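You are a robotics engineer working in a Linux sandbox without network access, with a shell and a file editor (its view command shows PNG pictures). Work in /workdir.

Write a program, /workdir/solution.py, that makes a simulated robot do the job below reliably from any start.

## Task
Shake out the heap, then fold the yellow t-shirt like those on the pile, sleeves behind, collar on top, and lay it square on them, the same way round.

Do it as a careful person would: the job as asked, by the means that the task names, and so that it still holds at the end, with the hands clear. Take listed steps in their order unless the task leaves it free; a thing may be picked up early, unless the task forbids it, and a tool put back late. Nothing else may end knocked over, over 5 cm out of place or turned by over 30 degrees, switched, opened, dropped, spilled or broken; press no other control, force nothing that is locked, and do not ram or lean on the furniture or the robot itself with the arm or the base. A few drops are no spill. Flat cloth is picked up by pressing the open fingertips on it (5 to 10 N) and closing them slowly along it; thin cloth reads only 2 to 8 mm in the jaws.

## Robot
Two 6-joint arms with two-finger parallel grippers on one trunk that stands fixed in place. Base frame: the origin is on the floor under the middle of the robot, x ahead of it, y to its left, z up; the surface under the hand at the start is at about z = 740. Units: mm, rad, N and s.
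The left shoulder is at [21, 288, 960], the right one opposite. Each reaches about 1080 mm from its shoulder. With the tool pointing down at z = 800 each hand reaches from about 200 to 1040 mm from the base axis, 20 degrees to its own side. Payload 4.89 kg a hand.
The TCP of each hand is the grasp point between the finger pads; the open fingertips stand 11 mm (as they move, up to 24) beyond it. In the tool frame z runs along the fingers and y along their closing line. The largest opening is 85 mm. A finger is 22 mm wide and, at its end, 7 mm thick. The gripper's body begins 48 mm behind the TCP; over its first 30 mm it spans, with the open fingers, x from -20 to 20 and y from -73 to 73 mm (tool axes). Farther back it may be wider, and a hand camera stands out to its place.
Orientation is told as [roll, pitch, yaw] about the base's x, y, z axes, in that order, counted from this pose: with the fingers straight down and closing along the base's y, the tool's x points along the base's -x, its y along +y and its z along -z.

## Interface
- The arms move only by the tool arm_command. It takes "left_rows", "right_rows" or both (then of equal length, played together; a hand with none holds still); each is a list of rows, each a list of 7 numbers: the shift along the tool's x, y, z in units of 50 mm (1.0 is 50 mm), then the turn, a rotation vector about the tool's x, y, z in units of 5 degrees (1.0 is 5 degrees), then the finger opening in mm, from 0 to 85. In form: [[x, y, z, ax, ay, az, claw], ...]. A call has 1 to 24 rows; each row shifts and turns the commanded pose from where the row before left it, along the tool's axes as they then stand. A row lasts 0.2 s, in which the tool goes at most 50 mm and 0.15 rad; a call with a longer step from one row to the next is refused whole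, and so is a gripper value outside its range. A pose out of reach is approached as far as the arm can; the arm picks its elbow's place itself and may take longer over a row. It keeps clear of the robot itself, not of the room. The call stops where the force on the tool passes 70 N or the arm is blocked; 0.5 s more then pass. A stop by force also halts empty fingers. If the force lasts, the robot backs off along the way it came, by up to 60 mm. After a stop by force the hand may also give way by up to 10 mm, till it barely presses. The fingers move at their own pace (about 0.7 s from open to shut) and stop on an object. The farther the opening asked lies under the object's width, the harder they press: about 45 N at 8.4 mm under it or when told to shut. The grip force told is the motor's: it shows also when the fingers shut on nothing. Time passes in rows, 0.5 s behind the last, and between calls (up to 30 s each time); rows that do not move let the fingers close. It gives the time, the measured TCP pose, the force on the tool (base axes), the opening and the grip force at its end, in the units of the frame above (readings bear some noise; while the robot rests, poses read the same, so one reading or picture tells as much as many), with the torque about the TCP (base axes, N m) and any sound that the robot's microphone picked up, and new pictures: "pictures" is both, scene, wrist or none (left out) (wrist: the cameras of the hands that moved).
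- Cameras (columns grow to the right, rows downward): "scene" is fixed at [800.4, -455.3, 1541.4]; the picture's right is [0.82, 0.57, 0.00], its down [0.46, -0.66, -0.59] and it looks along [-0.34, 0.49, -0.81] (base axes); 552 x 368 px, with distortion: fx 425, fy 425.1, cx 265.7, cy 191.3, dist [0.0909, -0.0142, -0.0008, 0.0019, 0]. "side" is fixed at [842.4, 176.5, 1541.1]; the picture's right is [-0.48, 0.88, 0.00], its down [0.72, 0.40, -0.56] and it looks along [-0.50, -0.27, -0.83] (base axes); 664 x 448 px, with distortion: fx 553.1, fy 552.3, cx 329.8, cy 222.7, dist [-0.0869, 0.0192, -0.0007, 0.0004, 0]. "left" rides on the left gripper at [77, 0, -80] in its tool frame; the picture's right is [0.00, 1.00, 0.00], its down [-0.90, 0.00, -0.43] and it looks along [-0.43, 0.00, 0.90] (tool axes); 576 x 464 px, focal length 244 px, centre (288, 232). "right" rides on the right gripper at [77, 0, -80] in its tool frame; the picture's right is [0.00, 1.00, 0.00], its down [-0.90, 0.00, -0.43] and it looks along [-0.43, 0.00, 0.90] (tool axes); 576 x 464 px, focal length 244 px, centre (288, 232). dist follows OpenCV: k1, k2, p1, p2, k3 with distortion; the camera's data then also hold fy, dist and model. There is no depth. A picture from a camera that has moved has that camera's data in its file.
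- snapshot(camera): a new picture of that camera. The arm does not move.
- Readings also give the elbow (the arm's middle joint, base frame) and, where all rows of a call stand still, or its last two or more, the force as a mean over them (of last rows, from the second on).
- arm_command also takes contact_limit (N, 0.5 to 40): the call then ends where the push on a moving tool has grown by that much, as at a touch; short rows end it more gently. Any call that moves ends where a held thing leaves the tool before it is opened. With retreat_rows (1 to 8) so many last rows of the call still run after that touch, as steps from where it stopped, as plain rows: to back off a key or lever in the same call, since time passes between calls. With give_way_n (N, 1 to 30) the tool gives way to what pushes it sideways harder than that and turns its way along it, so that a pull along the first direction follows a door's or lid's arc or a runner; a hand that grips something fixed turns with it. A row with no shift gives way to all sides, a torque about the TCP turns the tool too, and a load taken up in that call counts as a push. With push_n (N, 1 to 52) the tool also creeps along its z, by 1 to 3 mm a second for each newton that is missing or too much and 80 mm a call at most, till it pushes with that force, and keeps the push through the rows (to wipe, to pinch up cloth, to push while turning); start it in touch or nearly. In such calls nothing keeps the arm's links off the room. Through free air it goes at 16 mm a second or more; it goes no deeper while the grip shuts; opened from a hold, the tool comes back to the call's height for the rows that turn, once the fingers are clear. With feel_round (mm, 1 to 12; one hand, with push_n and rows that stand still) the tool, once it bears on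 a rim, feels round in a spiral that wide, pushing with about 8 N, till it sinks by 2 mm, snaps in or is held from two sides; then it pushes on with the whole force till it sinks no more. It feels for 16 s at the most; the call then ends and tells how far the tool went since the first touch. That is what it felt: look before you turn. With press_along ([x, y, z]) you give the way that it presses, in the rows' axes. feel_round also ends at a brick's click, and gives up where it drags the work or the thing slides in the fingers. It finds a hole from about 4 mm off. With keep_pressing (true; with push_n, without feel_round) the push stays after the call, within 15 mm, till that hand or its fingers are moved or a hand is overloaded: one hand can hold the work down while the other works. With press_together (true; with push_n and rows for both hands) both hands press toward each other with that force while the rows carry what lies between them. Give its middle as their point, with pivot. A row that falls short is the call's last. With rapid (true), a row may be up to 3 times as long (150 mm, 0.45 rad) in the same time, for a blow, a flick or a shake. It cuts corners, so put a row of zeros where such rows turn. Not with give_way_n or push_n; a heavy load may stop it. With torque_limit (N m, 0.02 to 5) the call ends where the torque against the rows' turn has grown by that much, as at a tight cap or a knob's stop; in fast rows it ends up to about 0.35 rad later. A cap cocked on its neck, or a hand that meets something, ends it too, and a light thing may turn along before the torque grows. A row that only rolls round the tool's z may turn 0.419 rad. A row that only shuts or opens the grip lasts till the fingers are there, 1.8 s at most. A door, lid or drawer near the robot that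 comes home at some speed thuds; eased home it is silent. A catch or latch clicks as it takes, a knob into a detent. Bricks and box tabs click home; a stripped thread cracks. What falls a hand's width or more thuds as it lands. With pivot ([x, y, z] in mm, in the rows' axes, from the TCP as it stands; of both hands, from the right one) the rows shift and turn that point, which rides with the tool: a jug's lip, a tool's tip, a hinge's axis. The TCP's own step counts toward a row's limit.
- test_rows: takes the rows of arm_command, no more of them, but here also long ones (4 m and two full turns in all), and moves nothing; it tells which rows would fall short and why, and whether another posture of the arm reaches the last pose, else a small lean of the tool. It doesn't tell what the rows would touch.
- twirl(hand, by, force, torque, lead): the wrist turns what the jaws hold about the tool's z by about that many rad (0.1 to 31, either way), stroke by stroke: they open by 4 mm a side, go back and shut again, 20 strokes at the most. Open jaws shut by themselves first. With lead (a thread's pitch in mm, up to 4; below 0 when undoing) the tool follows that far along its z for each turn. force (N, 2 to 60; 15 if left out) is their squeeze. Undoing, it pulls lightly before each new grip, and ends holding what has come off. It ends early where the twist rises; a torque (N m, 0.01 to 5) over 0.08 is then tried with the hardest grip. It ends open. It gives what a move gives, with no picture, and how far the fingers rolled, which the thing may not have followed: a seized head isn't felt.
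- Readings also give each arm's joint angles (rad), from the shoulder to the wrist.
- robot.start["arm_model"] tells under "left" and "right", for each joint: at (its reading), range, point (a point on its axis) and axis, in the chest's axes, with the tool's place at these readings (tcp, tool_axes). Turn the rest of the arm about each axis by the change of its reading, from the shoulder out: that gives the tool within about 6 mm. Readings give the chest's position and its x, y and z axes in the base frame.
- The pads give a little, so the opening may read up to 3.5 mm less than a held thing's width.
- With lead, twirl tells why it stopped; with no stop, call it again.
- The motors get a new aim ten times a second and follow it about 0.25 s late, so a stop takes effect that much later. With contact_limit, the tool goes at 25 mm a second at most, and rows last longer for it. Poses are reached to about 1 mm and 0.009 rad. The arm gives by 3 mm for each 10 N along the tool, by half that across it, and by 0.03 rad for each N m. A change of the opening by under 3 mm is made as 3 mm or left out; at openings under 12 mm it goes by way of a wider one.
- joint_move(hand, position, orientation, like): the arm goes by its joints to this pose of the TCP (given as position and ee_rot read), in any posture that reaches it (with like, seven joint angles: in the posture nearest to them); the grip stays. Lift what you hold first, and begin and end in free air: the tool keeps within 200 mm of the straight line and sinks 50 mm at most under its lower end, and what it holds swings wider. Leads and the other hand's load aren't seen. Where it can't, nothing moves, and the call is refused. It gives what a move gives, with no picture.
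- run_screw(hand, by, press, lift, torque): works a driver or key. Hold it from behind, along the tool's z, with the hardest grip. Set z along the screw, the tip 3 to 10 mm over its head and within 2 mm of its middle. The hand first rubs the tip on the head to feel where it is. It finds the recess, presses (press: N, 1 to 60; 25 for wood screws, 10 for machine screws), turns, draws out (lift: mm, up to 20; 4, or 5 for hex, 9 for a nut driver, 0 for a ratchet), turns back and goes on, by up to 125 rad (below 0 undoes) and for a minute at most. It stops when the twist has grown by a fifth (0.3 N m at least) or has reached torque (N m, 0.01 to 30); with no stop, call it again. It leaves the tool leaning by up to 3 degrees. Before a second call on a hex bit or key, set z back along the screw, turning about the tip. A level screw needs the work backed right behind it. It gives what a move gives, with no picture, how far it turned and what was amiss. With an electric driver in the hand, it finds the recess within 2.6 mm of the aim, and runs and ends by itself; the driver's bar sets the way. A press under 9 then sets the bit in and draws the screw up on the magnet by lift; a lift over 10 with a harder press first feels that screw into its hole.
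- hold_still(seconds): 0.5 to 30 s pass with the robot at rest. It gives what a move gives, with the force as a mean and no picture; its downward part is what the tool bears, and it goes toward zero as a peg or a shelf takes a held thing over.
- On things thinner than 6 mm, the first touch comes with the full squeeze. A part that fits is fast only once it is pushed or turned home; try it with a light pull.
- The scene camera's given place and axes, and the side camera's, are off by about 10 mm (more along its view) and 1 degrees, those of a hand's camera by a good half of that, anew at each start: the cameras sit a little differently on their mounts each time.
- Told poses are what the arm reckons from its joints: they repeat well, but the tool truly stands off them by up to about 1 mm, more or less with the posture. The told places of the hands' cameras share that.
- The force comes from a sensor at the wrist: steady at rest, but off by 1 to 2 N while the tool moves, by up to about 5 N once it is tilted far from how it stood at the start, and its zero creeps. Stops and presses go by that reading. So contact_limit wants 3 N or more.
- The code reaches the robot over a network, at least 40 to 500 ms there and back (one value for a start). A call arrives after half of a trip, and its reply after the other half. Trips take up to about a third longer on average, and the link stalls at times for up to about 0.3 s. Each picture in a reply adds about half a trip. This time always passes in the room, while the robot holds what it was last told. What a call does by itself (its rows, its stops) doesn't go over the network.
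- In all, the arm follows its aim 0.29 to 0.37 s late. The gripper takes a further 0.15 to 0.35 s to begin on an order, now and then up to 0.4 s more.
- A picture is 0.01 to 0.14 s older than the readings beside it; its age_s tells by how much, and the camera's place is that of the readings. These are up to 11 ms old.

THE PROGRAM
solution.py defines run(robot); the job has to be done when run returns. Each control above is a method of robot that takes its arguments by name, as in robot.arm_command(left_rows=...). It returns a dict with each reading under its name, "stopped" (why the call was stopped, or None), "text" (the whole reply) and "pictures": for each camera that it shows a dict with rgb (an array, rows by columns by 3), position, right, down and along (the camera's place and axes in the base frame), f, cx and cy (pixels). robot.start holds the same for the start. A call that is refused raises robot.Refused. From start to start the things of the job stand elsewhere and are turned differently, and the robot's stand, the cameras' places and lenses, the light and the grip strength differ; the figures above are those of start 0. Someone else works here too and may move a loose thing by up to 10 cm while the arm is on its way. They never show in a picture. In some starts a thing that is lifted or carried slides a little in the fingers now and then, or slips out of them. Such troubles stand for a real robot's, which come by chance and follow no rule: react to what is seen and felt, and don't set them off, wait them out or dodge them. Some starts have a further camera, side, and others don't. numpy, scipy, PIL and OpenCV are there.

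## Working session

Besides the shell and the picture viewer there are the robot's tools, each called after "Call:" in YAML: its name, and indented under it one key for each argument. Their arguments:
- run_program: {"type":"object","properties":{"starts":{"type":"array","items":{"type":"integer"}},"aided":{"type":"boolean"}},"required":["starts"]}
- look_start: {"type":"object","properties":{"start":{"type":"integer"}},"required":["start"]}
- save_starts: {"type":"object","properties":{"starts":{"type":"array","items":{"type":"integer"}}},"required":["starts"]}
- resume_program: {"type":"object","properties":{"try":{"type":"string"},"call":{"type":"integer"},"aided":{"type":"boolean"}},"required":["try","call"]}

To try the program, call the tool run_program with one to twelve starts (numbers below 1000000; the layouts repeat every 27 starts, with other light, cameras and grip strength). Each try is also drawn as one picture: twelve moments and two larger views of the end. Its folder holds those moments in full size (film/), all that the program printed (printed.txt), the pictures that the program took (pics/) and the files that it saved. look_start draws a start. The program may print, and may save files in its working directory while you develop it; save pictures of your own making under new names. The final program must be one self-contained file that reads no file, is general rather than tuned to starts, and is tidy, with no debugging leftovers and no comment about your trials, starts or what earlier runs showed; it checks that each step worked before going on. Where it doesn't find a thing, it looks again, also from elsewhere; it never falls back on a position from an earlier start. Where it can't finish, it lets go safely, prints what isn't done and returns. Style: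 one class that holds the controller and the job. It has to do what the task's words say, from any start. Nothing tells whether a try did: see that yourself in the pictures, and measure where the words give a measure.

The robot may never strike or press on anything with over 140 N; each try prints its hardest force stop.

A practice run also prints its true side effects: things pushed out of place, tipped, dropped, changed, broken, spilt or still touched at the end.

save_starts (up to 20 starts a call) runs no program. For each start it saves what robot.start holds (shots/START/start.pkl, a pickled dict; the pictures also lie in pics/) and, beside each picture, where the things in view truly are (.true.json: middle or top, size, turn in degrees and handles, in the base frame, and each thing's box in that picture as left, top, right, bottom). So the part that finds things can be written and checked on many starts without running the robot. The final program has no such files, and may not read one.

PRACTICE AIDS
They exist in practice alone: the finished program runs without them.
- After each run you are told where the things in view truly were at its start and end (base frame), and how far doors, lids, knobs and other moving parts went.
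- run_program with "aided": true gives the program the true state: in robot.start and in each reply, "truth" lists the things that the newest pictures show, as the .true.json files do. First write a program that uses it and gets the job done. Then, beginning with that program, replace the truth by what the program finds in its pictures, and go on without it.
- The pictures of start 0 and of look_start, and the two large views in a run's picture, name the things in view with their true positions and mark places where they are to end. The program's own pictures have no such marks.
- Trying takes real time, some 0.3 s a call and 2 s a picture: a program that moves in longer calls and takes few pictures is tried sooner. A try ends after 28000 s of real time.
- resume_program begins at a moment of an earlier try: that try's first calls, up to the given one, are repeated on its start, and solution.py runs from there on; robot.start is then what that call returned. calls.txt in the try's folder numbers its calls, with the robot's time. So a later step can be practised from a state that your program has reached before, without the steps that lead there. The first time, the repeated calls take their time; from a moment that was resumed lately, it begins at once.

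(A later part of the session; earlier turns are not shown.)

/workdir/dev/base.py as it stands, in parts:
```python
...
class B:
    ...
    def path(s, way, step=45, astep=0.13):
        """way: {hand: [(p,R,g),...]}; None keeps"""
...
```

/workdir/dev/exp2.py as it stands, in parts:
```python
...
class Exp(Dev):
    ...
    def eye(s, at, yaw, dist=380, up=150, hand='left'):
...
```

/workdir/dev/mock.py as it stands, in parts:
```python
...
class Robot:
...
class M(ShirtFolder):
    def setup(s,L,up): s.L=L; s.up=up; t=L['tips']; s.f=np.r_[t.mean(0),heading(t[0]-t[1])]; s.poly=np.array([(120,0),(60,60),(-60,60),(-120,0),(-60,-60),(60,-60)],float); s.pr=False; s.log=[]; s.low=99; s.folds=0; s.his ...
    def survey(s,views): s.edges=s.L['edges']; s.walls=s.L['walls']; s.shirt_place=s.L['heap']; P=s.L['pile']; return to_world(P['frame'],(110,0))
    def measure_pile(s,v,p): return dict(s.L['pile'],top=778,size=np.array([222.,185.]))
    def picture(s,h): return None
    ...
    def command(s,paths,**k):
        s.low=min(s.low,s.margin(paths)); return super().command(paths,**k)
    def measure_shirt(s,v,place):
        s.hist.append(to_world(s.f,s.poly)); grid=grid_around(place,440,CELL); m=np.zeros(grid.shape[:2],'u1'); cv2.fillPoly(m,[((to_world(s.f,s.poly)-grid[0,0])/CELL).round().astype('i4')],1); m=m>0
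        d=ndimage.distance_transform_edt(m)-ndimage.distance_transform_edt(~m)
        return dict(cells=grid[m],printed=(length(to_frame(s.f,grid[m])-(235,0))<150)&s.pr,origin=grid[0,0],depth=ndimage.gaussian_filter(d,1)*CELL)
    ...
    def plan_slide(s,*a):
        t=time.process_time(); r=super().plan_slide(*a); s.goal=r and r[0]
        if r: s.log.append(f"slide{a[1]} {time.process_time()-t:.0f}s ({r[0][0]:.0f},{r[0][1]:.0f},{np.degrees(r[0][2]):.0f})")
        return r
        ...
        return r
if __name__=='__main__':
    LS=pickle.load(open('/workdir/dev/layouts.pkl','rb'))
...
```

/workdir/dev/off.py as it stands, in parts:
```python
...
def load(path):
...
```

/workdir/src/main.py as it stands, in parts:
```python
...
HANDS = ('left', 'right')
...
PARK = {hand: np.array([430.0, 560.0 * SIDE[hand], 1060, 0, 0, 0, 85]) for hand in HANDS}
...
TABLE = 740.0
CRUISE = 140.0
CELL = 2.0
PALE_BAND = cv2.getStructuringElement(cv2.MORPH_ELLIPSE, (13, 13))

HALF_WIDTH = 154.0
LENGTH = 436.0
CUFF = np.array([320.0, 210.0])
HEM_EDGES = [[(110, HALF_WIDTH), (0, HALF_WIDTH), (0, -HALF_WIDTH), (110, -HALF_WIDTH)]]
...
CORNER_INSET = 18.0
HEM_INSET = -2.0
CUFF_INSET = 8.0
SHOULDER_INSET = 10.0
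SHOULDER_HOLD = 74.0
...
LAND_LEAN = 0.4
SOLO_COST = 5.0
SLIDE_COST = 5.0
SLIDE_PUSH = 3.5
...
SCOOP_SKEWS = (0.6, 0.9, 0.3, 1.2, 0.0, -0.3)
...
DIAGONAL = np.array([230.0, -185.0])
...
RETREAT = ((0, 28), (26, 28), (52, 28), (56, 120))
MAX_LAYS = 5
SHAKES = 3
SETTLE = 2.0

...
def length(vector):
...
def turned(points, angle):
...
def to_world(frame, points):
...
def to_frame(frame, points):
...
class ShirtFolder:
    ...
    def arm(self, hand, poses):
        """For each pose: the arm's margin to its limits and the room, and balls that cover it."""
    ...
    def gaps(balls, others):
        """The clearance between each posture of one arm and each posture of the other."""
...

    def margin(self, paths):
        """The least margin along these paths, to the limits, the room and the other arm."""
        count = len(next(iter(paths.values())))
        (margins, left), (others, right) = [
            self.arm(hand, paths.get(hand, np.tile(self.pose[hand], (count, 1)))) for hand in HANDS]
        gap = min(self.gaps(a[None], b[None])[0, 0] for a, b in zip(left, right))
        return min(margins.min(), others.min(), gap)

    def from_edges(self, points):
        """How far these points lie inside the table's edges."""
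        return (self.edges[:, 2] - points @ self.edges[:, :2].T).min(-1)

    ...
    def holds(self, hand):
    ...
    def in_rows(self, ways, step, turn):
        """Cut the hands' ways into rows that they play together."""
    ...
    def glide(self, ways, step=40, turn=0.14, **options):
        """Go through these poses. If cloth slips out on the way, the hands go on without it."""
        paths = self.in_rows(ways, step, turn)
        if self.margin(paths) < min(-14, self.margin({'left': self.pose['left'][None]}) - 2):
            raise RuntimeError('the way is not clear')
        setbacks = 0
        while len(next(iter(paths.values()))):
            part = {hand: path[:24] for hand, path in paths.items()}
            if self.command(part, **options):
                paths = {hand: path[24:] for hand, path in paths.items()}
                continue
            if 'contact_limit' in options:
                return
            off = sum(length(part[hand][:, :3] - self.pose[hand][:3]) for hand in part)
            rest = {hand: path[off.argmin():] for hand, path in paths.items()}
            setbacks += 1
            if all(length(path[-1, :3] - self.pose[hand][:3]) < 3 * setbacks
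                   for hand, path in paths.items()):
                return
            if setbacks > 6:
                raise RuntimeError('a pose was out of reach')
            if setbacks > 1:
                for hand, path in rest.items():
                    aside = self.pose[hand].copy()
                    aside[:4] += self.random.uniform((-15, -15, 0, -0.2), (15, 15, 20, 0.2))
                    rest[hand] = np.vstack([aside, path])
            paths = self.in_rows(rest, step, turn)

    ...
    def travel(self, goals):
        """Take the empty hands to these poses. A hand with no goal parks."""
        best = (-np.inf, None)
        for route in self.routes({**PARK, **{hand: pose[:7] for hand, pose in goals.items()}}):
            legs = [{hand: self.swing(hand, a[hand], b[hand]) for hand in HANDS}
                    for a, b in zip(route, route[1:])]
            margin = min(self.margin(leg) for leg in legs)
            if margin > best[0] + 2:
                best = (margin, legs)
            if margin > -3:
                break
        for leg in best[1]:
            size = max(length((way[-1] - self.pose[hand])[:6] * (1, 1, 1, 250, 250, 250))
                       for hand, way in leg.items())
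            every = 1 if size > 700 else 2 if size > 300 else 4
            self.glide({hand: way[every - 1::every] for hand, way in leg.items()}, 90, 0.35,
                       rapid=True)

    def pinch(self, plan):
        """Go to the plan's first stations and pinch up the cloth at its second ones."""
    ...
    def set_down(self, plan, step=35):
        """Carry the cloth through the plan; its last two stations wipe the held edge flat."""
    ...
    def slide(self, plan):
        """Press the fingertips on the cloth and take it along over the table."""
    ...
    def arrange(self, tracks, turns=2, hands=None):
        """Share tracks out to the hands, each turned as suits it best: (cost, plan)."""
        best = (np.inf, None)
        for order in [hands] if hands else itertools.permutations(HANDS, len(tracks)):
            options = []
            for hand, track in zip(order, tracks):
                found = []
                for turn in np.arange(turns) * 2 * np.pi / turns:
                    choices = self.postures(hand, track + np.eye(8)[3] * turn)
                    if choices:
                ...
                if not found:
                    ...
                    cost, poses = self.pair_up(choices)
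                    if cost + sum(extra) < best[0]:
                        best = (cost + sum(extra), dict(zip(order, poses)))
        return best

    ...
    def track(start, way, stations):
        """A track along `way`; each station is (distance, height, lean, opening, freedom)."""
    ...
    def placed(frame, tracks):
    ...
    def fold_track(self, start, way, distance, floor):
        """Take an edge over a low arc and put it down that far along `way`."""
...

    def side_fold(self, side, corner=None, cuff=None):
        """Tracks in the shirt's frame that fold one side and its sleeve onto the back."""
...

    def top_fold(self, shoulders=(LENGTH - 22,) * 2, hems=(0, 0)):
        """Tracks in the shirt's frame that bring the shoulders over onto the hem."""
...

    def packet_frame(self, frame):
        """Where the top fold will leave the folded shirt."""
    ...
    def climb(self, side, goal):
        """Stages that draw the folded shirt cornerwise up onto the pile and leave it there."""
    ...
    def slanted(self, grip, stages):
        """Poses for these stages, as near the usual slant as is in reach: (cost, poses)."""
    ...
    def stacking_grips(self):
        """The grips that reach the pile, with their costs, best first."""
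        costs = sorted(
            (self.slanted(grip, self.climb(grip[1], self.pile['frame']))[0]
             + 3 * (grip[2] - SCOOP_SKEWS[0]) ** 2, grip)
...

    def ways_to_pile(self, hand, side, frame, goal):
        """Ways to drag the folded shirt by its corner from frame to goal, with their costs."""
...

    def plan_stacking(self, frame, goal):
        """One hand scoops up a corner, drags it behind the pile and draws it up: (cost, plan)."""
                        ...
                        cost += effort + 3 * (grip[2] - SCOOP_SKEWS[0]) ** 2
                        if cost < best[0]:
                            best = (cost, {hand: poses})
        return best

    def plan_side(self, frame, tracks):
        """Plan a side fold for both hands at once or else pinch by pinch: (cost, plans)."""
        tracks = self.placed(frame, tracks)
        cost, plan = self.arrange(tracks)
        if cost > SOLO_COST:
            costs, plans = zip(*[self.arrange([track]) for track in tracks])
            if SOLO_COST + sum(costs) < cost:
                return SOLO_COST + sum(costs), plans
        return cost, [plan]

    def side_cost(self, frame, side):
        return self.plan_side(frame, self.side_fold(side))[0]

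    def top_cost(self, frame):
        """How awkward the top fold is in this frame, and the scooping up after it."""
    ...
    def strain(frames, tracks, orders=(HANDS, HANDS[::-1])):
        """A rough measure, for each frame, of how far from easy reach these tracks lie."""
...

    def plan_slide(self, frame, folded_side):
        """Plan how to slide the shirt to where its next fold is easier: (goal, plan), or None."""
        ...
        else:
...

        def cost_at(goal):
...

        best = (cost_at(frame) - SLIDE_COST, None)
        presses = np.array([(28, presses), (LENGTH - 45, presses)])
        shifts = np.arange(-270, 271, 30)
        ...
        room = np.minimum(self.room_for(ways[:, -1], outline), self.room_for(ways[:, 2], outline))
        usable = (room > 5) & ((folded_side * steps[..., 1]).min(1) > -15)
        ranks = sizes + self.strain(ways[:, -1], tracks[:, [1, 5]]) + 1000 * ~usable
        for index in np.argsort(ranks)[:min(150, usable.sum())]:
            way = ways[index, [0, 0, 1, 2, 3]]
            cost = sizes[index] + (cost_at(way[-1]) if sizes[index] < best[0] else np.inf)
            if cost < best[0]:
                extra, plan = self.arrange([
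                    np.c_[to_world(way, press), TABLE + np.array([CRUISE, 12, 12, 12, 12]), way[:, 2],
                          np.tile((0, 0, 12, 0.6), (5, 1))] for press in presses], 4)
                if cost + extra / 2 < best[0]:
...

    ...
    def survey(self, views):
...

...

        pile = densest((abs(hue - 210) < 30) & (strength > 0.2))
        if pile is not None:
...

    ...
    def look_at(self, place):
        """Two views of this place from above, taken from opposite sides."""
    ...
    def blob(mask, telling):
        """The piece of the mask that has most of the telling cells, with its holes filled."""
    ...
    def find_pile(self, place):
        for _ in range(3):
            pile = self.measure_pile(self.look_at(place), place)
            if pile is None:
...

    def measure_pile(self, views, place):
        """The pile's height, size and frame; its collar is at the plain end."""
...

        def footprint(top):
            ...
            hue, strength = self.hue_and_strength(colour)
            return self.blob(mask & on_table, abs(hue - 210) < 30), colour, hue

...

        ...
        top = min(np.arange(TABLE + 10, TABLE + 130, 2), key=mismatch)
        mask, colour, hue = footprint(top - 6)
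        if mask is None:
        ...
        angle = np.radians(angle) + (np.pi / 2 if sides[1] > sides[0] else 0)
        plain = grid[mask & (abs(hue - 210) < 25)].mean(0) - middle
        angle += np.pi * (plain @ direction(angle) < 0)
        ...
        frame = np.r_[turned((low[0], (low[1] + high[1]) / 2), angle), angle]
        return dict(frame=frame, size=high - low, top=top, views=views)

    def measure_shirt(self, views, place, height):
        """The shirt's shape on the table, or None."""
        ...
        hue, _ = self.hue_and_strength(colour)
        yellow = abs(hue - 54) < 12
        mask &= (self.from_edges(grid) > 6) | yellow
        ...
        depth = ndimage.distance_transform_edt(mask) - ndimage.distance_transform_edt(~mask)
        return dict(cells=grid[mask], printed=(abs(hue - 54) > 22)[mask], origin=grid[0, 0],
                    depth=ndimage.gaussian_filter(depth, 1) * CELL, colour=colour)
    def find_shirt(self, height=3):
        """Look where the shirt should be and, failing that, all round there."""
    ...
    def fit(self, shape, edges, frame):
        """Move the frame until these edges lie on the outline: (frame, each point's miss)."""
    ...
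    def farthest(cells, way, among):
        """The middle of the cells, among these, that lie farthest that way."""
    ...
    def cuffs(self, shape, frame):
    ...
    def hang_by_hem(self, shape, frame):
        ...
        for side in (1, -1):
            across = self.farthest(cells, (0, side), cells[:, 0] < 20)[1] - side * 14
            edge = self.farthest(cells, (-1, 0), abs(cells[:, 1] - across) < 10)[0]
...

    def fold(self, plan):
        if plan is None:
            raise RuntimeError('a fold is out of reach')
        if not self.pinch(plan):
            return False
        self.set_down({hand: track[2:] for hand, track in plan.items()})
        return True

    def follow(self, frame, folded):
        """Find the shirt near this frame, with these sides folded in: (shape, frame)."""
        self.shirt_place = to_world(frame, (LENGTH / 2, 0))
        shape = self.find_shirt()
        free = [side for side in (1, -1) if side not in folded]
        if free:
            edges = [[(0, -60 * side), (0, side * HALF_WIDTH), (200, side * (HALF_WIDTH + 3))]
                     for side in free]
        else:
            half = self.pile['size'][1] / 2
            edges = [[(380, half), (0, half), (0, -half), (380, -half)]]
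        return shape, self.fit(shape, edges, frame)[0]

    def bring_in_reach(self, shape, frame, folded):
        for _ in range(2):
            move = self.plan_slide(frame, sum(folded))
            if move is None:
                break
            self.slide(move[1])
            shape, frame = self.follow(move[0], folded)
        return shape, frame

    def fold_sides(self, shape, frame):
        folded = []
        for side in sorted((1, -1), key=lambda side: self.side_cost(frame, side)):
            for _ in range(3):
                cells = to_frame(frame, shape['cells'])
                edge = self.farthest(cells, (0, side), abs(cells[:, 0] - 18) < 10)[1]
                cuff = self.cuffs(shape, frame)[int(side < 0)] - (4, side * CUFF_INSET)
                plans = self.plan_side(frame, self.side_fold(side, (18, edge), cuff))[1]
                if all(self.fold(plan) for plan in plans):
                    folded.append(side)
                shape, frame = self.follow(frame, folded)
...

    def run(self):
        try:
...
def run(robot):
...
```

```bash
cd /workdir; python3 - <<'E'
s=open('src/main.py').read()
def sub(a,b,new):
    global s
    i=s.index(a); j=s.index(b,i); s=s[:i]+new+s[j:]
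def rep(a,b):
    global s
    assert s.count(a)==1,(a,s.count(a)); s=s.replace(a,b)
sub("    def side_fold(self","    def top_fold(",'''    def flap_track(self, point):
        """A track in the shirt's frame that folds this point of a side over onto the back."""
        beyond = abs(point[1]) - self.pile['size'][1] / 2
        return self.fold_track(point, (0, -np.sign(point[1])), max(2 * beyond - 30, beyond),
                               10 if point[0] > LENGTH / 2 else 4)

    def side_fold(self, side):
        return np.array([self.flap_track(point * (1, side)) for point in (HEM_CORNER, CUFF)])

''')
rep("CUFF = np.array([320.0, 210.0])","HEM_CORNER = np.array([18.0, HALF_WIDTH])\nCUFF = np.array([320.0, 210.0])")
sub("    def plan_side(","    def side_cost(",'''    def plan_side(self, frame, tracks):
        """Plan a side fold for both hands at once, or else its first pinch: (cost, plan)."""
        tracks = self.placed(frame, tracks)
        cost, plan = self.arrange(tracks)
        if cost > SOLO_COST:
            costs, plans = zip(*[self.arrange([track]) for track in tracks])
            if SOLO_COST + sum(costs) < cost:
                return SOLO_COST + sum(costs), plans[SOLO_FIRST]
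        return cost, plan

''')
rep("SOLO_COST = 5.0\n","SOLO_COST = 8.0\nSOLO_FIRST = 0\nJUT = 17.0\n")
sub("    def plan_slide(","        presses = np.array",'''    def plan_slide(self, frame):
        """Plan how to slide the strip to where the top fold is easier: (goal, plan), or None."""
        half = self.pile['size'][1] / 2
        outline = [(0, half), (LENGTH, half), (LENGTH, -half), (0, -half)]
        best = (self.top_cost(frame) - SLIDE_COST, None)
''')
rep("presses = np.array([(28, presses), (LENGTH - 45, presses)])","presses = np.array([(28, 0), (LENGTH - 45, 0)])")
rep("""        usable = (room > 5) & ((folded_side * steps[..., 1]).min(1) > -15)
        ranks = sizes + self.strain(ways[:, -1], tracks[:, [1, 5]]) + 1000 * ~usable
        for index in np.argsort(ranks)[:min(150, usable.sum())]:""","""        ranks = sizes + self.strain(ways[:, -1], self.top_fold()[:, [1, 5]]) + 1000 * (room < 5)
        for index in np.argsort(ranks)[:min(150, (room >= 5).sum())]:""")
rep("(cost_at(way[-1]) if","(self.top_cost(way[-1]) if")
rep("def measure_pile(self, views, place):","def measure_pile(self, views, place, plain_hue):")
rep("self.blob(mask & on_table, abs(hue - 210) < 30), colour, hue","self.blob(mask & on_table, abs(hue - plain_hue) < 25), hue")
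rep("mask, colour, hue = footprint(top - 6)","mask, hue = footprint(top - 6)")
rep("grid[mask & (abs(hue - 210) < 25)].mean(0)","grid[mask & (abs(hue - plain_hue) < 15)].mean(0)")
rep("self.measure_pile(self.look_at(place), place)","self.measure_pile(self.look_at(place), place, BLUE)")
rep("return dict(frame=frame, size=high - low, top=top, views=views)","return dict(frame=frame, size=high - low, top=top)")
rep("abs(hue - 210) < 30) & (strength","abs(hue - BLUE) < 30) & (strength")
rep("yellow = abs(hue - 54) < 12","yellow = abs(hue - YELLOW) < 12")
rep("(abs(hue - 54) > 22)","(abs(hue - YELLOW) > 22)")
rep("CELL = 2.0\n","CELL = 2.0\nYELLOW, BLUE = 54, 210\n")
sub("    def fold(self, plan):","    def run(self):",'''    def fold(self, plan):
        if plan is None:
            raise RuntimeError('a fold is out of reach')
        if not self.pinch(plan):
            return False
        self.set_down({hand: track[2:] for hand, track in plan.items()})
        return True

    def follow(self, frame, edges, height):
        """Find the shirt near this frame and fit these edges to it: (shape, frame)."""
        self.shirt_place = to_world(frame, (LENGTH / 2, 0))
        shape = self.find_shirt(height)
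        return shape, self.fit(shape, [edges], frame)[0]

    def follow_strip(self, frame):
        half = self.pile['size'][1] / 2
        return self.follow(frame, [(370, half), (0, half), (0, -half), (370, -half)], 8)

    def flaps(self, shape, frame, side):
        """Tracks for what still juts out on this side: hem corner and cuff, or else the rest."""
        cells = to_frame(frame, shape['cells'])
        edge = self.farthest(cells, (0, side), abs(cells[:, 0] - HEM_CORNER[0]) < 10)[1]
        cuff = self.cuffs(shape, frame)[int(side < 0)] - (4, side * CUFF_INSET)
        rest = self.farthest(cells, (0, side), cells[:, 0] > HEM_CORNER[0])
        for points in ([(HEM_CORNER[0], edge), cuff], [rest]):
            tracks = [self.flap_track(point) for point in points
                      if side * point[1] > self.pile['size'][1] / 2 + JUT]
            if tracks:
                return tracks
        return None

    def fold_sides(self, shape, frame):
        """Fold both sides with their sleeves onto the back, which leaves a strip."""
        sides = sorted((1, -1), key=lambda side: self.side_cost(frame, side))
        for side, other in zip(sides, (HALF_WIDTH + 1, self.pile['size'][1] / 2 + 2)):
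            edges = [(0, side * 60), (0, -side * other), (220, -side * other)]
            for _ in range(MAX_PINCHES):
                tracks = self.flaps(shape, frame, side)
                if tracks is None:
                    break
                self.fold(self.plan_side(frame, tracks)[1])
                shape, frame = self.follow(frame, edges, 4)
        half = self.pile['size'][1] / 2
        return shape, self.fit(shape, [[(370, half), (0, half), (0, -half), (370, -half)]], frame)[0]

    def fold_top(self, shape, frame):
        """Fold the collar end over, which leaves the front on top. Gives the fold's frame."""
        for _ in range(3):
            move = self.plan_slide(frame)
            if move is None:
                break
            self.slide(move[1])
            shape, frame = self.follow_strip(move[0])
        for _ in range(3):
            cells = to_frame(frame, shape['cells'])
            shoulders, hems = [
                [self.farthest(cells, (way, 0), abs(cells[:, 1] - side * SHOULDER_HOLD) < 6)[0]
                 for side in (1, -1)] for way in (1, -1)]
            if self.fold(self.arrange(self.placed(frame, self.top_fold(shoulders, hems)))[1]):
                return self.packet_frame(frame)
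            shape, frame = self.follow_strip(frame)
        raise RuntimeError('the shoulders could not be pinched')

    def find_packet(self, frame):
        """The frame and the size of the folded shirt that lies near this frame."""
        self.shirt_place = to_world(frame, (self.pile['size'][0] / 2, 0))
        shape, half = self.find_shirt(20), self.pile['size'][1] / 2
        frame = self.fit(shape, [[(180, half), (0, half), (0, -half), (180, -half)]], frame)[0]
        low, high = np.percentile(to_frame(frame, shape['cells']), (2, 98), axis=0)
        return frame, (high - low) / 0.96

    def pile_middle(self):
        return to_world(self.pile['frame'], (self.pile['size'][0] / 2, 0))

    def stack(self, frame):
        frame, size = self.find_packet(frame)
        if not self.find_pile(self.pile_middle()):
            raise RuntimeError('the pile is not to be seen')
        spare = np.clip(self.pile['size'][0] - size[0], -10, 24)
        goal = np.r_[to_world(self.pile['frame'], (spare / 2, 0)), self.pile['frame'][2]]
        plan = self.plan_stacking(frame, goal)[1]
        if plan is None:
            raise RuntimeError('the pile is out of reach')
        (hand, poses), = plan.items()
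        self.travel({hand: poses[0]})
        self.glide({hand: poses[1:2]})
        self.glide({hand: poses[2:3]}, 10)
        self.glide({hand: poses[3:4]})
        if not self.holds(hand):
            raise RuntimeError('the folded shirt could not be gripped')
        self.glide({hand: poses[4:-len(RETREAT)]}, 30)
        self.glide({hand: poses[-len(RETREAT):][:1]})
        self.glide({hand: poses[1 - len(RETREAT):]}, 30)
        return self.measure_pile(self.look_at(self.pile_middle()), self.pile_middle(), YELLOW)

''')
rep("MAX_LAYS = 5\n","MAX_LAYS = 5\nMAX_PINCHES = 4\n")
rep("across = self.farthest(cells, (0, side), cells[:, 0] < 20)[1] - side * 14","across = self.farthest(cells, (0, side), cells[:, 0] < 20)[1] - side * HEM_HOLD")
rep("HEM_INSET = -2.0\n","HEM_INSET = -2.0\nHEM_HOLD = 14.0\n")
open('src/main.py','w').write(s)

s=open('dev/mock.py').read()
rep("def measure_pile(s,v,p):","def measure_pile(s,v,p,h):")
rep("def measure_shirt(s,v,place):","def measure_shirt(s,v,place,h):")
rep('f"slide{a[1]} {time','f"slide {time')
sub("    def plan_stacking(","if __name__",'''    def slanted(s,grip,st):
        r=super().slanted(grip,st)
        if len(st)>20: s.tried.append((r[1],grip,st))
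        return r
    def plan_stacking(s,*a):
        s.tried=[]; t=time.process_time(); r=super().plan_stacking(*a); s.way=r[1] and list(r[1].values())[0][:,:2]; txt=''
        for p,g,st in s.tried:
            if r[1] and p is list(r[1].values())[0]:
                c=to_world(st[3:19,:3],(111,0)); d=turned(np.diff(c,axis=0),-st[4:19,2]); push=np.maximum(0,d@(DIAGONAL*(1,g[1]))/length(DIAGONAL)).sum()
                txt=f' {g} lean {length(p[:,4:6]).min():.1f} far {length(d).sum():.0f} push {push:.0f} spin {np.degrees(abs(np.diff(st[3:19,2])).sum()):.0f}'
        s.log.append(f"stack {time.process_time()-t:.0f}s {r[0]:.0f}"+txt); return r
    def fold(s,plan):
        s.log.append(f'f{plan and len(plan)}'); r=super().fold(plan)
        for tr in plan.values():
            p=to_frame(s.f,tr[0,:2]); sd=np.sign(p[1])
            if abs(p[1])<95: s.poly=np.array([(-48,50),(-30,92),(188,92),(188,-92),(-30,-92),(-48,-50)],float)
            else:
                m=(s.poly[:,1]*sd>92)&((s.poly[:,0]>200)==(p[0]>200)); s.poly=s.poly.copy(); s.poly[m,1]=92*sd
        return r
''')
open('dev/mock.py','w').write(s)
E
(OMP_NUM_THREADS=1 python3 dev/mock.py 0 2 4 6 8 10 12 14 16 18 20 22 24 26 > tmp/ma.txt 2>&1 &) ; OMP_NUM_THREADS=1 timeout 570 python3 dev/mock.py 1 3 5 7 9 11 13 15 17 19 21 23 25 > tmp/mb.txt 2>&1; cat tmp/ma.txt tmp/mb.txt
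```

```text
Not done: the way is not clear
0 True sim 172 low 18 2c 3s 1 (485,-350,70) | 2HF 8s 5 (385,-175,0) | f2 | f2 | f2 | stack 0s 8 ('right', 1, 1.2, -1) lean 0.7 far 784 push 3 spin 198
Not done: the way is not clear
0 False sim 172 low 13 2c 3s 1 (485,-350,70) | 2HF 8s 6 (385,-175,0) | f2 | f2 | f2 | stack 0s 8 ('right', 1, 1.2, -1) lean 0.7 far 784 push 3 spin 198
2 True sim 211 low 1 2c 1s 12 (785,400,170) | 2HF 6s 25 (810,325,160) | f2 | f1 | f1 | f2 | stack 0s 8 ('left', 1, 0.9, 1) lean 0.8 far 660 push 302 spin 111
2 False sim 228 low -10 2c 1s 12 (785,400,170) | 2HF 4s 29 (385,375,0) | f2 | f1 | f1 | slide 2s (388,320,-11) | f2 | stack 0s 8 ('left', 1, 0.9, -1) lean 0.8 far 868 push 225 spin 79
4 True sim 279 low 1 2c 5s 12 (860,-25,220) | 2HF 4s 25 (785,-300,100) | 2HF 0s NONE | 2H 0s NONE | 2c 4s 13 (860,-25,220) | 2HF 4s 25 (860,50,230) | f2 | f1 | f1 | f2 | stack 0s 1 ('right', -1, 0.6, -1) lean 0.8 far 268 push 0 spin 13
4 False sim 203 low 1 2c 5s 12 (860,-25,220) | 2HF 4s 25 (860,50,230) | f2 | f1 | f1 | f2 | stack 0s 1 ('right', -1, 0.6, -1) lean 0.8 far 270 push 0 spin 14
6 True sim 199 low -3 2c 3s 12 (785,-25,220) | 2HF 4s 8 (485,-150,10) | f2 | f2 | f2 | stack 0s 5 ('right', -1, -0.3, -1) lean 0.8 far 444 push 0 spin 149
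6 False sim 189 low 4 2c 3s 12 (785,-25,220) | 2HF 4s 10 (710,75,260) | f2 | f2 | f2 | stack 0s 2 ('right', -1, 0.6, -1) lean 0.8 far 343 push 0 spin 39
8 True sim 189 low 9 2c 2s 4 (735,-150,120) | 2HF 9s 6 (710,125,230) | f2 | f2 | f2 | stack 0s 1 ('right', -1, 0.3, -1) lean 0.8 far 155 push 0 spin 26
8 False sim 188 low 9 2c 2s 4 (735,-150,120) | 2HF 7s 6 (710,125,230) | f2 | f2 | f2 | stack 0s 1 ('right', -1, 0.3, -1) lean 0.8 far 155 push 0 spin 26
10 True sim 197 low 5 2c 2s 11 (835,25,210) | 2HF 4s 11 (735,-250,110) | f2 | f2 | f2 | stack 0s 3 ('right', -1, 0.6, -1) lean 0.8 far 377 push 89 spin 114
10 False sim 189 low 7 2c 2s 11 (835,25,210) | 2HF 4s 10 (710,125,260) | f2 | f2 | f2 | stack 0s 2 ('right', -1, 0.6, -1) lean 0.8 far 298 push 0 spin 36
12 True sim 195 low 6 2c 2s 1 (510,-350,80) | 2HF 8s 5 (360,-100,350) | f2 | f2 | f2 | stack 0s 3 ('right', -1, 1.2, -1) lean 0.8 far 309 push 0 spin 159
12 False sim 193 low 6 2c 2s 1 (510,-350,80) | 2HF 7s 5 (360,-125,350) | f2 | f2 | f2 | stack 0s 3 ('right', -1, 1.2, -1) lean 0.8 far 290 push 0 spin 159
14 True sim 199 low -9 2c 2s 11 (810,0,210) | 2HF 4s 7 (460,-150,20) | f2 | f2 | f2 | stack 0s 4 ('right', -1, 0.6, -1) lean 0.8 far 504 push 12 spin 173
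14 False sim 185 low 4 2c 2s 11 (810,0,210) | 2HF 4s 8 (685,100,260) | f2 | f2 | f2 | stack 0s 2 ('right', -1, 0.6, -1) lean 0.8 far 394 push 0 spin 52
16 True sim 195 low -1 2c 2s 12 (910,-25,200) | 2HF 3s 17 (735,100,270) | f2 | f2 | f2 | stack 0s 2 ('right', -1, 0.3, -1) lean 0.8 far 294 push 0 spin 45
16 False sim 200 low -4 2c 3s 12 (910,-25,200) | 2HF 3s 13 (735,-275,100) | f2 | f2 | f2 | stack 0s 4 ('right', -1, 0.6, -1) lean 0.6 far 323 push 79 spin 125
Not done: the way is not clear
18 True sim 164 low -12 2c 2s 7 (510,500,270) | 2HF 10s 18 (735,300,170) | f2 | f1 | f1 | slide 2s (722,252,165)
Not done: the way is not clear
18 False sim 163 low -12 2c 2s 7 (510,500,270) | 2HF 9s 19 (735,300,170) | f2 | f1 | f1 | slide 2s (722,252,165)
20 True sim 197 low 5 2c 2s 12 (835,-25,210) | 2HF 3s 12 (485,-150,10) | f2 | f2 | f2 | stack 0s 8 ('right', -1, -0.3, -1) lean 0.6 far 459 push 3 spin 147
20 False sim 189 low 15 2c 2s 12 (835,-25,210) | 2HF 3s 10 (710,75,260) | f2 | f2 | f2 | stack 0s 2 ('right', -1, 0.3, -1) lean 0.8 far 365 push 0 spin 37
22 True sim 196 low -2 2c 2s 11 (810,0,210) | 2HF 4s 6 (460,-125,10) | f2 | f2 | f2 | stack 0s 7 ('right', -1, 0.0, -1) lean 0.7 far 530 push 5 spin 160
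22 False sim 189 low 8 2c 2s 11 (810,0,210) | 2HF 4s 8 (685,100,260) | f2 | f2 | f2 | stack 0s 2 ('right', -1, 0.6, -1) lean 0.8 far 401 push 0 spin 50
24 True sim 199 low 7 2c 3s 1 (610,-300,90) | 2HF 7s 5 (385,-175,0) | f2 | f2 | f2 | stack 0s 3 ('right', -1, 0.9, -1) lean 0.7 far 429 push 0 spin 186
1 True sim 194 low 9 2c 2s 1 (560,-325,80) | 2HF 8s 3 (385,-75,350) | f2 | f2 | f2 | stack 0s 4 ('right', -1, 1.2, -1) lean 0.7 far 423 push 0 spin 173
1 False sim 193 low 14 2c 2s 1 (560,-325,80) | 2HF 7s 4 (360,-75,350) | f2 | f2 | f2 | stack 0s 4 ('right', -1, 1.2, -1) lean 0.7 far 437 push 0 spin 173
3 True sim 197 low 4 2c 1s 2 (660,-275,100) | 2HF 9s 4 (435,-125,0) | f2 | f2 | f2 | stack 0s 4 ('right', -1, 1.2, -1) lean 0.8 far 478 push 0 spin 195
3 False sim 196 low 4 2c 1s 2 (660,-275,100) | 2HF 7s 4 (435,-125,0) | f2 | f2 | f2 | stack 0s 4 ('right', -1, 1.2, -1) lean 0.8 far 478 push 0 spin 195
5 True sim 196 low -4 2c 3s 11 (760,25,220) | 2HF 4s 7 (460,-150,20) | f2 | f2 | f2 | stack 0s 4 ('right', 1, 0.6, -1) lean 0.8 far 691 push 33 spin 138
5 False sim 180 low 3 2c 3s 11 (760,25,220) | 2HF 5s 9 (735,125,240) | f2 | f2 | f2 | stack 0s 1 ('right', -1, 0.6, -1) lean 0.7 far 202 push 0 spin 9
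7 True sim 183 low 9 2c 2s 1 (560,150,260) | 2HF 8s 3 (785,-25,180) | f2 | f2 | f2 | stack 0s 1 ('right', -1, 0.9, -1) lean 0.7 far 167 push 0 spin 6
7 False sim 183 low 9 2c 2s 1 (560,150,260) | 2HF 8s 3 (785,-25,180) | f2 | f2 | f2 | stack 0s 1 ('right', -1, 0.9, -1) lean 0.7 far 167 push 0 spin 6
9 True sim 212 low 1 2c 2s 8 (510,500,270) | 2HF 9s 18 (760,325,170) | f2 | f1 | f1 | f2 | stack 0s 7 ('left', 1, 0.9, 1) lean 0.6 far 734 push 246 spin 109
9 False sim 213 low 1 2c 2s 8 (510,500,270) | 2HF 9s 18 (760,325,170) | f2 | f1 | f1 | f2 | stack 0s 7 ('left', 1, 0.9, 1) lean 0.6 far 734 push 246 spin 109
11 True sim 191 low 4 2c 2s 10 (810,0,200) | 2HF 4s 4 (460,-100,10) | f2 | f2 | f2 | stack 0s 6 ('right', 1, 0.6, -1) lean 0.7 far 785 push 56 spin 144
11 False sim 184 low 19 2c 2s 10 (810,0,200) | 2HF 4s 6 (685,150,240) | f2 | f2 | f2 | stack 0s 1 ('right', -1, 0.6, -1) lean 0.8 far 298 push 0 spin 14
Not done: the way is not clear
13 True sim 178 low 7 2c 4s 2 (485,425,270) | 2HF 9s 9 (685,-25,110) | f2 | f2 | f2 | stack 0s 3 ('left', -1, 0.9, -1) lean 0.5 far 155 push 0 spin 75
Not done: the way is not clear
13 False sim 171 low 5 2c 3s 2 (485,425,270) | 2HF 8s 8 (685,-75,100) | f2 | f2 | f2 | stack 0s 3 ('left', -1, 0.9, -1) lean 0.5 far 187 push 0 spin 85
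15 True sim 195 low 7 2c 2s 11 (885,-100,190) | 2HF 4s 12 (710,-300,100) | f2 | f2 | f2 | stack 0s 4 ('right', -1, 0.3, 1) lean 0.8 far 512 push 55 spin 109
15 False sim 186 low 8 2c 2s 11 (885,-100,190) | 2HF 3s 10 (710,50,260) | f2 | f2 | f2 | stack 0s 2 ('right', -1, 0.6, -1) lean 0.8 far 440 push 0 spin 51
17 True sim 195 low 2 2c 2s 13 (810,75,220) | 2HF 3s 17 (910,-25,180) | f2 | f2 | f2 | stack 0s 1 ('right', -1, 0.6, -1) lean 0.7 far 116 push 13 spin 51
17 False sim 196 low 4 2c 2s 13 (810,75,220) | 2HF 4s 15 (735,-200,100) | f2 | f2 | f2 | stack 0s 4 ('right', -1, 0.0, 1) lean 0.8 far 350 push 15 spin 131
19 True sim 227 low 1 2c 3s 13 (835,-100,220) | 2HF 4s 20 (560,-325,40) | f2 | f1 | f1 | slide 3s (489,-265,37) | f2 | stack 0s 7 ('right', -1, -0.3, 1) lean 0.8 far 387 push 49 spin 207
19 False sim 204 low 3 2c 3s 13 (835,-100,220) | 2HF 4s 22 (860,-25,230) | f2 | f1 | f1 | f2 | stack 0s 2 ('right', -1, 0.0, -1) lean 0.8 far 139 push 0 spin 17
21 True sim 214 low 5 2c 2s 8 (560,500,270) | 2HF 10s 23 (785,350,170) | f2 | f1 | f1 | f2 | stack 0s 7 ('left', 1, 0.9, 1) lean 0.8 far 645 push 161 spin 117
21 False sim 215 low 5 2c 2s 8 (560,500,270) | 2HF 9s 24 (785,350,170) | f2 | f1 | f1 | f2 | stack 0s 7 ('left', 1, 0.9, 1) lean 0.8 far 645 push 161 spin 117
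23 True sim 200 low -5 2c 2s 11 (785,-25,220) | 2HF 3s 8 (485,-150,10) | f2 | f2 | f2 | stack 0s 6 ('right', -1, 0.9, -1) lean 0.7 far 482 push 13 spin 162
23 False sim 186 low 12 2c 2s 11 (785,-25,220) | 2HF 3s 10 (710,75,260) | f2 | f2 | f2 | stack 0s 2 ('right', -1, 0.6, -1) lean 0.8 far 345 push 0 spin 52
25 True sim 200 low -11 2c 2s 11 (810,-25,210) | 2HF 3s 7 (460,-150,20) | f2 | f2 | f2 | stack 0s 5 ('right', -1, 0.9, -1) lean 0.5 far 472 push 0 spin 158
25 False sim 189 low 6 2c 2s 11 (810,-25,210) | 2HF 3s 8 (685,100,260) | f2 | f2 | f2 | stack 0s 2 ('right', -1, 0.6, -1) lean 0.8 far 338 push 0 spin 38
```

```bash
cd /workdir; tail -3 tmp/ma.txt; cat > tmp/dbg.py <<'E'
import sys; sys.path.insert(0,'dev')
from mock import *
LS=pickle.load(open('/workdir/dev/layouts.pkl','rb'))
class D(M):
    def glide(s,ways,step=40,turn=0.14,**o):
        try: return super().glide(ways,step,turn,**o)
        except RuntimeError:
            traceback.print_stack(limit=4); P=s.in_rows(ways,step,turn); n=len(list(P.values())[0])
            (m1,l),(m2,r)=[s.arm(h,P.get(h,np.tile(s.pose[h],(n,1)))) for h in HANDS]; g=np.array([s.gaps(a[None],b[None])[0,0] for a,b in zip(l,r)])
            print('left',m1.round(),'right',m2.round(),'gap',g.round(),sep='\n'); k=np.argmin(np.min([m1,m2,g],0)); print({h:p[max(0,k-1):k+2] for h,p in P.items()}, s.pose); raise
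for n in map(int,sys.argv[1:]):
    s=D(Robot(n)); s.setup(LS[n],True); s.run()
E
OMP_NUM_THREADS=1 python3 tmp/dbg.py 0 13 18 2>&1
```

```text
22 False sim 189 low 8 2c 2s 11 (810,0,210) | 2HF 4s 8 (685,100,260) | f2 | f2 | f2 | stack 0s 2 ('right', -1, 0.6, -1) lean 0.8 far 401 push 0 spin 50
24 True sim 199 low 7 2c 3s 1 (610,-300,90) | 2HF 7s 5 (385,-175,0) | f2 | f2 | f2 | stack 0s 3 ('right', -1, 0.9, -1) lean 0.7 far 429 push 0 spin 186
24 False sim 197 low 7 2c 2s 1 (610,-300,90) | 2HF 6s 5 (385,-175,0) | f2 | f2 | f2 | stack 0s 3 ('right', -1, 0.9, -1) lean 0.7 far 429 push 0 spin 186
  File "/workdir/tmp/dbg.py", line 12, in <module>
    s=D(Robot(n)); s.setup(LS[n],True); s.run()
  File "/workdir/src/main.py", line 1283, in run
    self.stack(self.fold_top(*self.fold_sides(*self.shake_out())))
  File "/workdir/src/main.py", line 1275, in stack
    self.glide({hand: poses[4:-len(RETREAT)]}, 30)
  File "/workdir/tmp/dbg.py", line 8, in glide
    traceback.print_stack(limit=4); P=s.in_rows(ways,step,turn); n=len(list(P.values())[0])
  File "/workdir/tmp/dbg.py", line 12, in <module>
    s=D(Robot(n)); s.setup(LS[n],True); s.run()
  File "/workdir/src/main.py", line 1283, in run
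    self.stack(self.fold_top(*self.fold_sides(*self.shake_out())))
  File "/workdir/src/main.py", line 1275, in stack
    self.glide({hand: poses[4:-len(RETREAT)]}, 30)
  File "/workdir/tmp/dbg.py", line 8, in glide
    traceback.print_stack(limit=4); P=s.in_rows(ways,step,turn); n=len(list(P.values())[0])
  File "/workdir/src/main.py", line 1236, in fold_top
    self.slide(move[1])
  File "/workdir/dev/mock.py", line 65, in slide
    def slide(s,plan): super().slide(plan); s.f=s.goal
  File "/workdir/src/main.py", line 378, in slide
    self.glide({hand: [self.pose[hand] + np.eye(7)[2] * CRUISE] for hand in plan})
  File "/workdir/tmp/dbg.py", line 8, in glide
    traceback.print_stack(limit=4); P=s.in_rows(ways,step,turn); n=len(list(P.values())[0])
left
[94. 94. 94. 94. 94. 94. 94. 94. 94. 94. 94. 94. 94. 94. 94. 94. 94. 94. 94. 94. 94. 94. 94. 94. 94. 94. 94. 94. 94. 94. 94. 94. 94. 94. 94. 94. 94. 94. 94. 94. 94. 94. 94. 94. 94. 94. 94. 94. 94.
 94. 94. 94. 94. 94. 94. 94. 94. 94. 94. 94. 94. 94. 94. 94. 94. 94.]
right
[ 36.  38.  39.  40.  50.  60.  68.  76.  68.  59.  50.  40.  39.  37.  35.  33.  34.  34.  34.  33.  33.  33.  33.  33.  33.  33.  33.  33.  33.  33.  41.  48.  55.  49.  46.  44.  91.  31.  32.
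  32.  32.  31.  32.  32.  32.  31.  38.  45.  51.  52.  49.  46.  43.  39.  34.  27.  17.   9.   2.   0. -12. -18.   5.   4.   2.   1.]
gap
[424. 425. 426. 428. 431. 433. 435. 438. 441. 443. 446. 449. 451. 453. 456. 458. 459. 461. 462. 463. 464. 465. 465. 466. 466. 466. 465. 465. 464. 463. 463. 462. 462. 462. 460. 458. 457. 455. 452.
 450. 448. 445. 443. 441. 439. 437. 436. 435. 434. 433. 432. 430. 419. 402. 385. 367. 350. 336. 327. 331. 330. 325. 318. 317. 316. 309.]
{'right': array([[ 373.1, -487.6,  863.5,   -3. ,    0. ,   -0.9,    0. ],
       [ 364.8, -476.3,  859.8,   -3. ,    0. ,   -1. ,    0. ],
       [ 356.6, -465. ,  856. ,   -3. ,    0. ,   -1.1,    0. ]])} {'left': array([ 430.,  560., 1060.,    0.,    0.,    0.,   85.]), 'right': array([ 555. , -216.4,  753. ,    0.4,   -0.3,    0.7,    0. ])}
Not done: the way is not clear
left
[ 33.  33.  33.  33.  34.  35.  39.  37.  36.  36.  34.  80.  90.  99. 107.  31.  31.  31.  31.  57.  87. 117. 138. 125. 113. 100.  87.  74.  61.  46.  31.  26.  22.  25.  25.]
right
[94. 94. 94. 94. 94. 94. 94. 94. 94. 94. 94. 94. 94. 94. 94. 94. 94. 94. 94. 94. 94. 94. 94. 94. 94. 94. 94. 94. 94. 94. 94. 94. 94. 94. 94.]
gap
[306. 295. 284. 274. 265. 256. 249. 242. 237. 232. 226. 221. 216. 205. 196. 183. 172. 163. 155. 152. 133. 117.  96.  73.  51.  29.   7. -14. -33. -56. -72. -75. -79. -62. -44.]
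{'left': array([[ 280. , -144. ,  839. ,   -0.6,    0.4,    0.6,    0. ],
       [ 268.2, -155.2,  822. ,   -0.6,    0.4,    0.5,    0. ],
       [ 262.9, -160.2,  811. ,   -0.6,    0.3,    0.5,    0. ]])} {'left': array([568.4, 110.3, 753. ,  -1.9,   0.8,  -0.3,   0. ]), 'right': array([ 430., -560., 1060.,    0.,    0.,    0.,   85.])}
Not done: the way is not clear
left
[202. 246. 237. 226.]
right
[72. 76. 69. 61.]
gap
[ 19.   5.  -5. -17.]
{'left': array([[694.7, 259.7, 857. ,  -0.3,   0. ,   0. ,  12. ],
       [694.7, 259.7, 892. ,  -0.3,   0. ,   0. ,  12. ]]), 'right': array([[344.4, 354.9, 857. ,  -0.3,   0. ,   0. ,  12. ],
       [344.4, 354.9, 892. ,  -0.3,   0. ,   0. ,  12. ]])} {'left': array([694.7, 259.7, 752. ,  -0.3,   0. ,   0. ,  12. ]), 'right': array([344.4, 354.9, 752. ,  -0.3,   0. ,   0. ,  12. ])}
Not done: the way is not clear
```

```bash
cd /workdir; python3 - <<'E'
s=open('src/main.py').read()
def sub(a,b,new):
    global s
    i=s.index(a); j=s.index(b,i); s=s[:i]+new+s[j:]
def rep(a,b):
    global s
    assert s.count(a)==1,(a,s.count(a)); s=s.replace(a,b)
sub("    def margin(self, paths):","    def from_edges(",'''    def margin(self, paths, rest):
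        """The least margin along these paths, while a hand with none stays at its rest."""
        count = len(next(iter(paths.values())))
        (margins, left), (others, right) = [
            self.arm(hand, paths.get(hand, np.tile(rest[hand], (count, 1)))) for hand in HANDS]
        apart = length(left[:, :, None, :3] - right[:, None, :, :3])
        gaps = apart - left[:, :, None, 3] - right[:, None, :, 3]
        return min(margins.min(), others.min(), gaps.min())

    def is_clear(self, plan):
        """Whether the plan is safe also between its stations, with an idle hand parked."""
        paths = {hand: np.linspace(poses[:-1], poses[1:], 4).reshape(-1, 7)
                 for hand, poses in plan.items()}
        return self.margin(paths, PARK) > -9

''')
rep("""        if self.margin(paths) < min(-14, self.margin({'left': self.pose['left'][None]}) - 2):""",
"""        now = self.margin({'left': self.pose['left'][None]}, self.pose)
        if self.margin(paths, self.pose) < min(-16, now - 2):""")
rep("min(self.margin(leg) for leg in legs)","min(self.margin(leg, PARK) for leg in legs)")
rep("""                    if cost + sum(extra) < best[0]:
""","""                    if cost + sum(extra) < best[0] and self.is_clear(dict(zip(order, poses))):
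""")
sub("        costs = sorted(\n","    def ways_to_pile",'''        costs = []
        for grip in itertools.product(HANDS, (1, -1), SCOOP_SKEWS, (1, -1)):
            cost, poses = self.slanted(grip, self.climb(grip[1], self.pile['frame']))
            if cost < np.inf and self.is_clear({grip[0]: poses}):
                costs.append((cost + 3 * (grip[2] - SCOOP_SKEWS[0]) ** 2, grip))
        return [(cost, grip) for cost, grip in sorted(costs)[:14] if cost < min(costs)[0] + 7]

''')
rep("""                        if cost < best[0]:
                            best = (cost, {hand: poses})""","""                        if cost < best[0] and self.is_clear({hand: poses}):
                            best = (cost, {hand: poses})""")
rep("way = ways[index, [0, 0, 1, 2, 3]]","way = ways[index, [0, 0, 1, 2, 3, 3]]")
rep("""np.c_[to_world(way, press), TABLE + np.array([CRUISE, 12, 12, 12, 12]), way[:, 2],
                          np.tile((0, 0, 12, 0.6), (5, 1))] for press in presses], 4)""",
"""np.c_[to_world(way, press), TABLE + np.array([CRUISE, 12, 12, 12, 12, 110]),
                          way[:, 2], np.tile((0, 0, 12, 0.6), (6, 1))] for press in presses], 4)""")
rep("self.glide({hand: [self.pose[hand] + np.eye(7)[2] * CRUISE] for hand in plan})","self.glide({hand: track[5:] for hand, track in plan.items()})")
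open('src/main.py','w').write(s)
s=open('dev/mock.py').read()
rep("s.margin(paths))","s.margin(paths,s.pose))")
open('dev/mock.py','w').write(s)
E
(OMP_NUM_THREADS=1 python3 dev/mock.py 0 2 18 > tmp/ma.txt 2>&1 &) ; OMP_NUM_THREADS=1 timeout 570 python3 dev/mock.py 13 21 19 > tmp/mb.txt 2>&1; sleep 15; cat tmp/ma.txt tmp/mb.txt
```

```text
0 True sim 196 low -3 2c 8s 1 (485,-350,70) | 2HF 12s 5 (385,-175,0) | f2 | f2 | f2 | stack 1s 12 ('right', -1, 1.2, -1) lean 0.4 far 327 push 0 spin 198
0 False sim 195 low -3 2c 8s 1 (485,-350,70) | 2HF 10s 6 (385,-175,0) | f2 | f2 | f2 | stack 1s 12 ('right', -1, 1.2, -1) lean 0.4 far 327 push 0 spin 198
2 True sim 211 low 1 2c 1s 12 (785,400,170) | 2HF 7s 25 (810,325,160) | f2 | f1 | f1 | f2 | stack 0s 8 ('left', 1, 0.9, 1) lean 0.8 far 660 push 302 spin 111
2 False sim 228 low 5 2c 1s 12 (785,400,170) | 2HF 5s 29 (385,375,0) | f2 | f1 | f1 | slide 2s (388,320,-11) | f2 | stack 0s 8 ('left', 1, 0.9, -1) lean 0.8 far 868 push 225 spin 79
18 True sim 230 low 2 2c 2s 7 (510,500,270) | 2HF 11s 18 (735,300,170) | f2 | f1 | f1 | slide 2s (722,252,165) | f2 | stack 0s 7 ('left', 1, 0.6, 1) lean 0.7 far 903 push 264 spin 105
18 False sim 229 low 2 2c 2s 7 (510,500,270) | 2HF 11s 19 (735,300,170) | f2 | f1 | f1 | slide 3s (722,252,165) | f2 | stack 0s 7 ('left', 1, 0.6, 1) lean 0.7 far 903 push 264 spin 105
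13 True sim 200 low 5 2c 4s 2 (485,425,270) | 2HF 11s 9 (685,-25,110) | f2 | f2 | f2 | stack 0s 7 ('left', 1, 1.2, 1) lean 0.4 far 419 push 141 spin 75
13 False sim 197 low 5 2c 4s 2 (485,425,270) | 2HF 10s 8 (685,-25,110) | f2 | f2 | f2 | stack 0s 7 ('left', 1, 1.2, 1) lean 0.4 far 419 push 141 spin 75
21 True sim 214 low 5 2c 2s 8 (560,500,270) | 2HF 12s 23 (785,350,170) | f2 | f1 | f1 | f2 | stack 0s 7 ('left', 1, 0.9, 1) lean 0.8 far 645 push 161 spin 117
21 False sim 215 low 5 2c 2s 8 (560,500,270) | 2HF 12s 24 (785,350,170) | f2 | f1 | f1 | f2 | stack 0s 7 ('left', 1, 0.9, 1) lean 0.8 far 645 push 161 spin 117
19 True sim 227 low 1 2c 3s 13 (835,-100,220) | 2HF 5s 20 (560,-325,40) | f2 | f1 | f1 | slide 4s (489,-265,37) | f2 | stack 0s 7 ('right', -1, -0.3, 1) lean 0.8 far 387 push 49 spin 207
19 False sim 204 low 3 2c 3s 13 (835,-100,220) | 2HF 5s 22 (860,-25,230) | f2 | f1 | f1 | f2 | stack 0s 2 ('right', -1, 0.0, -1) lean 0.8 far 139 push 0 spin 17
```

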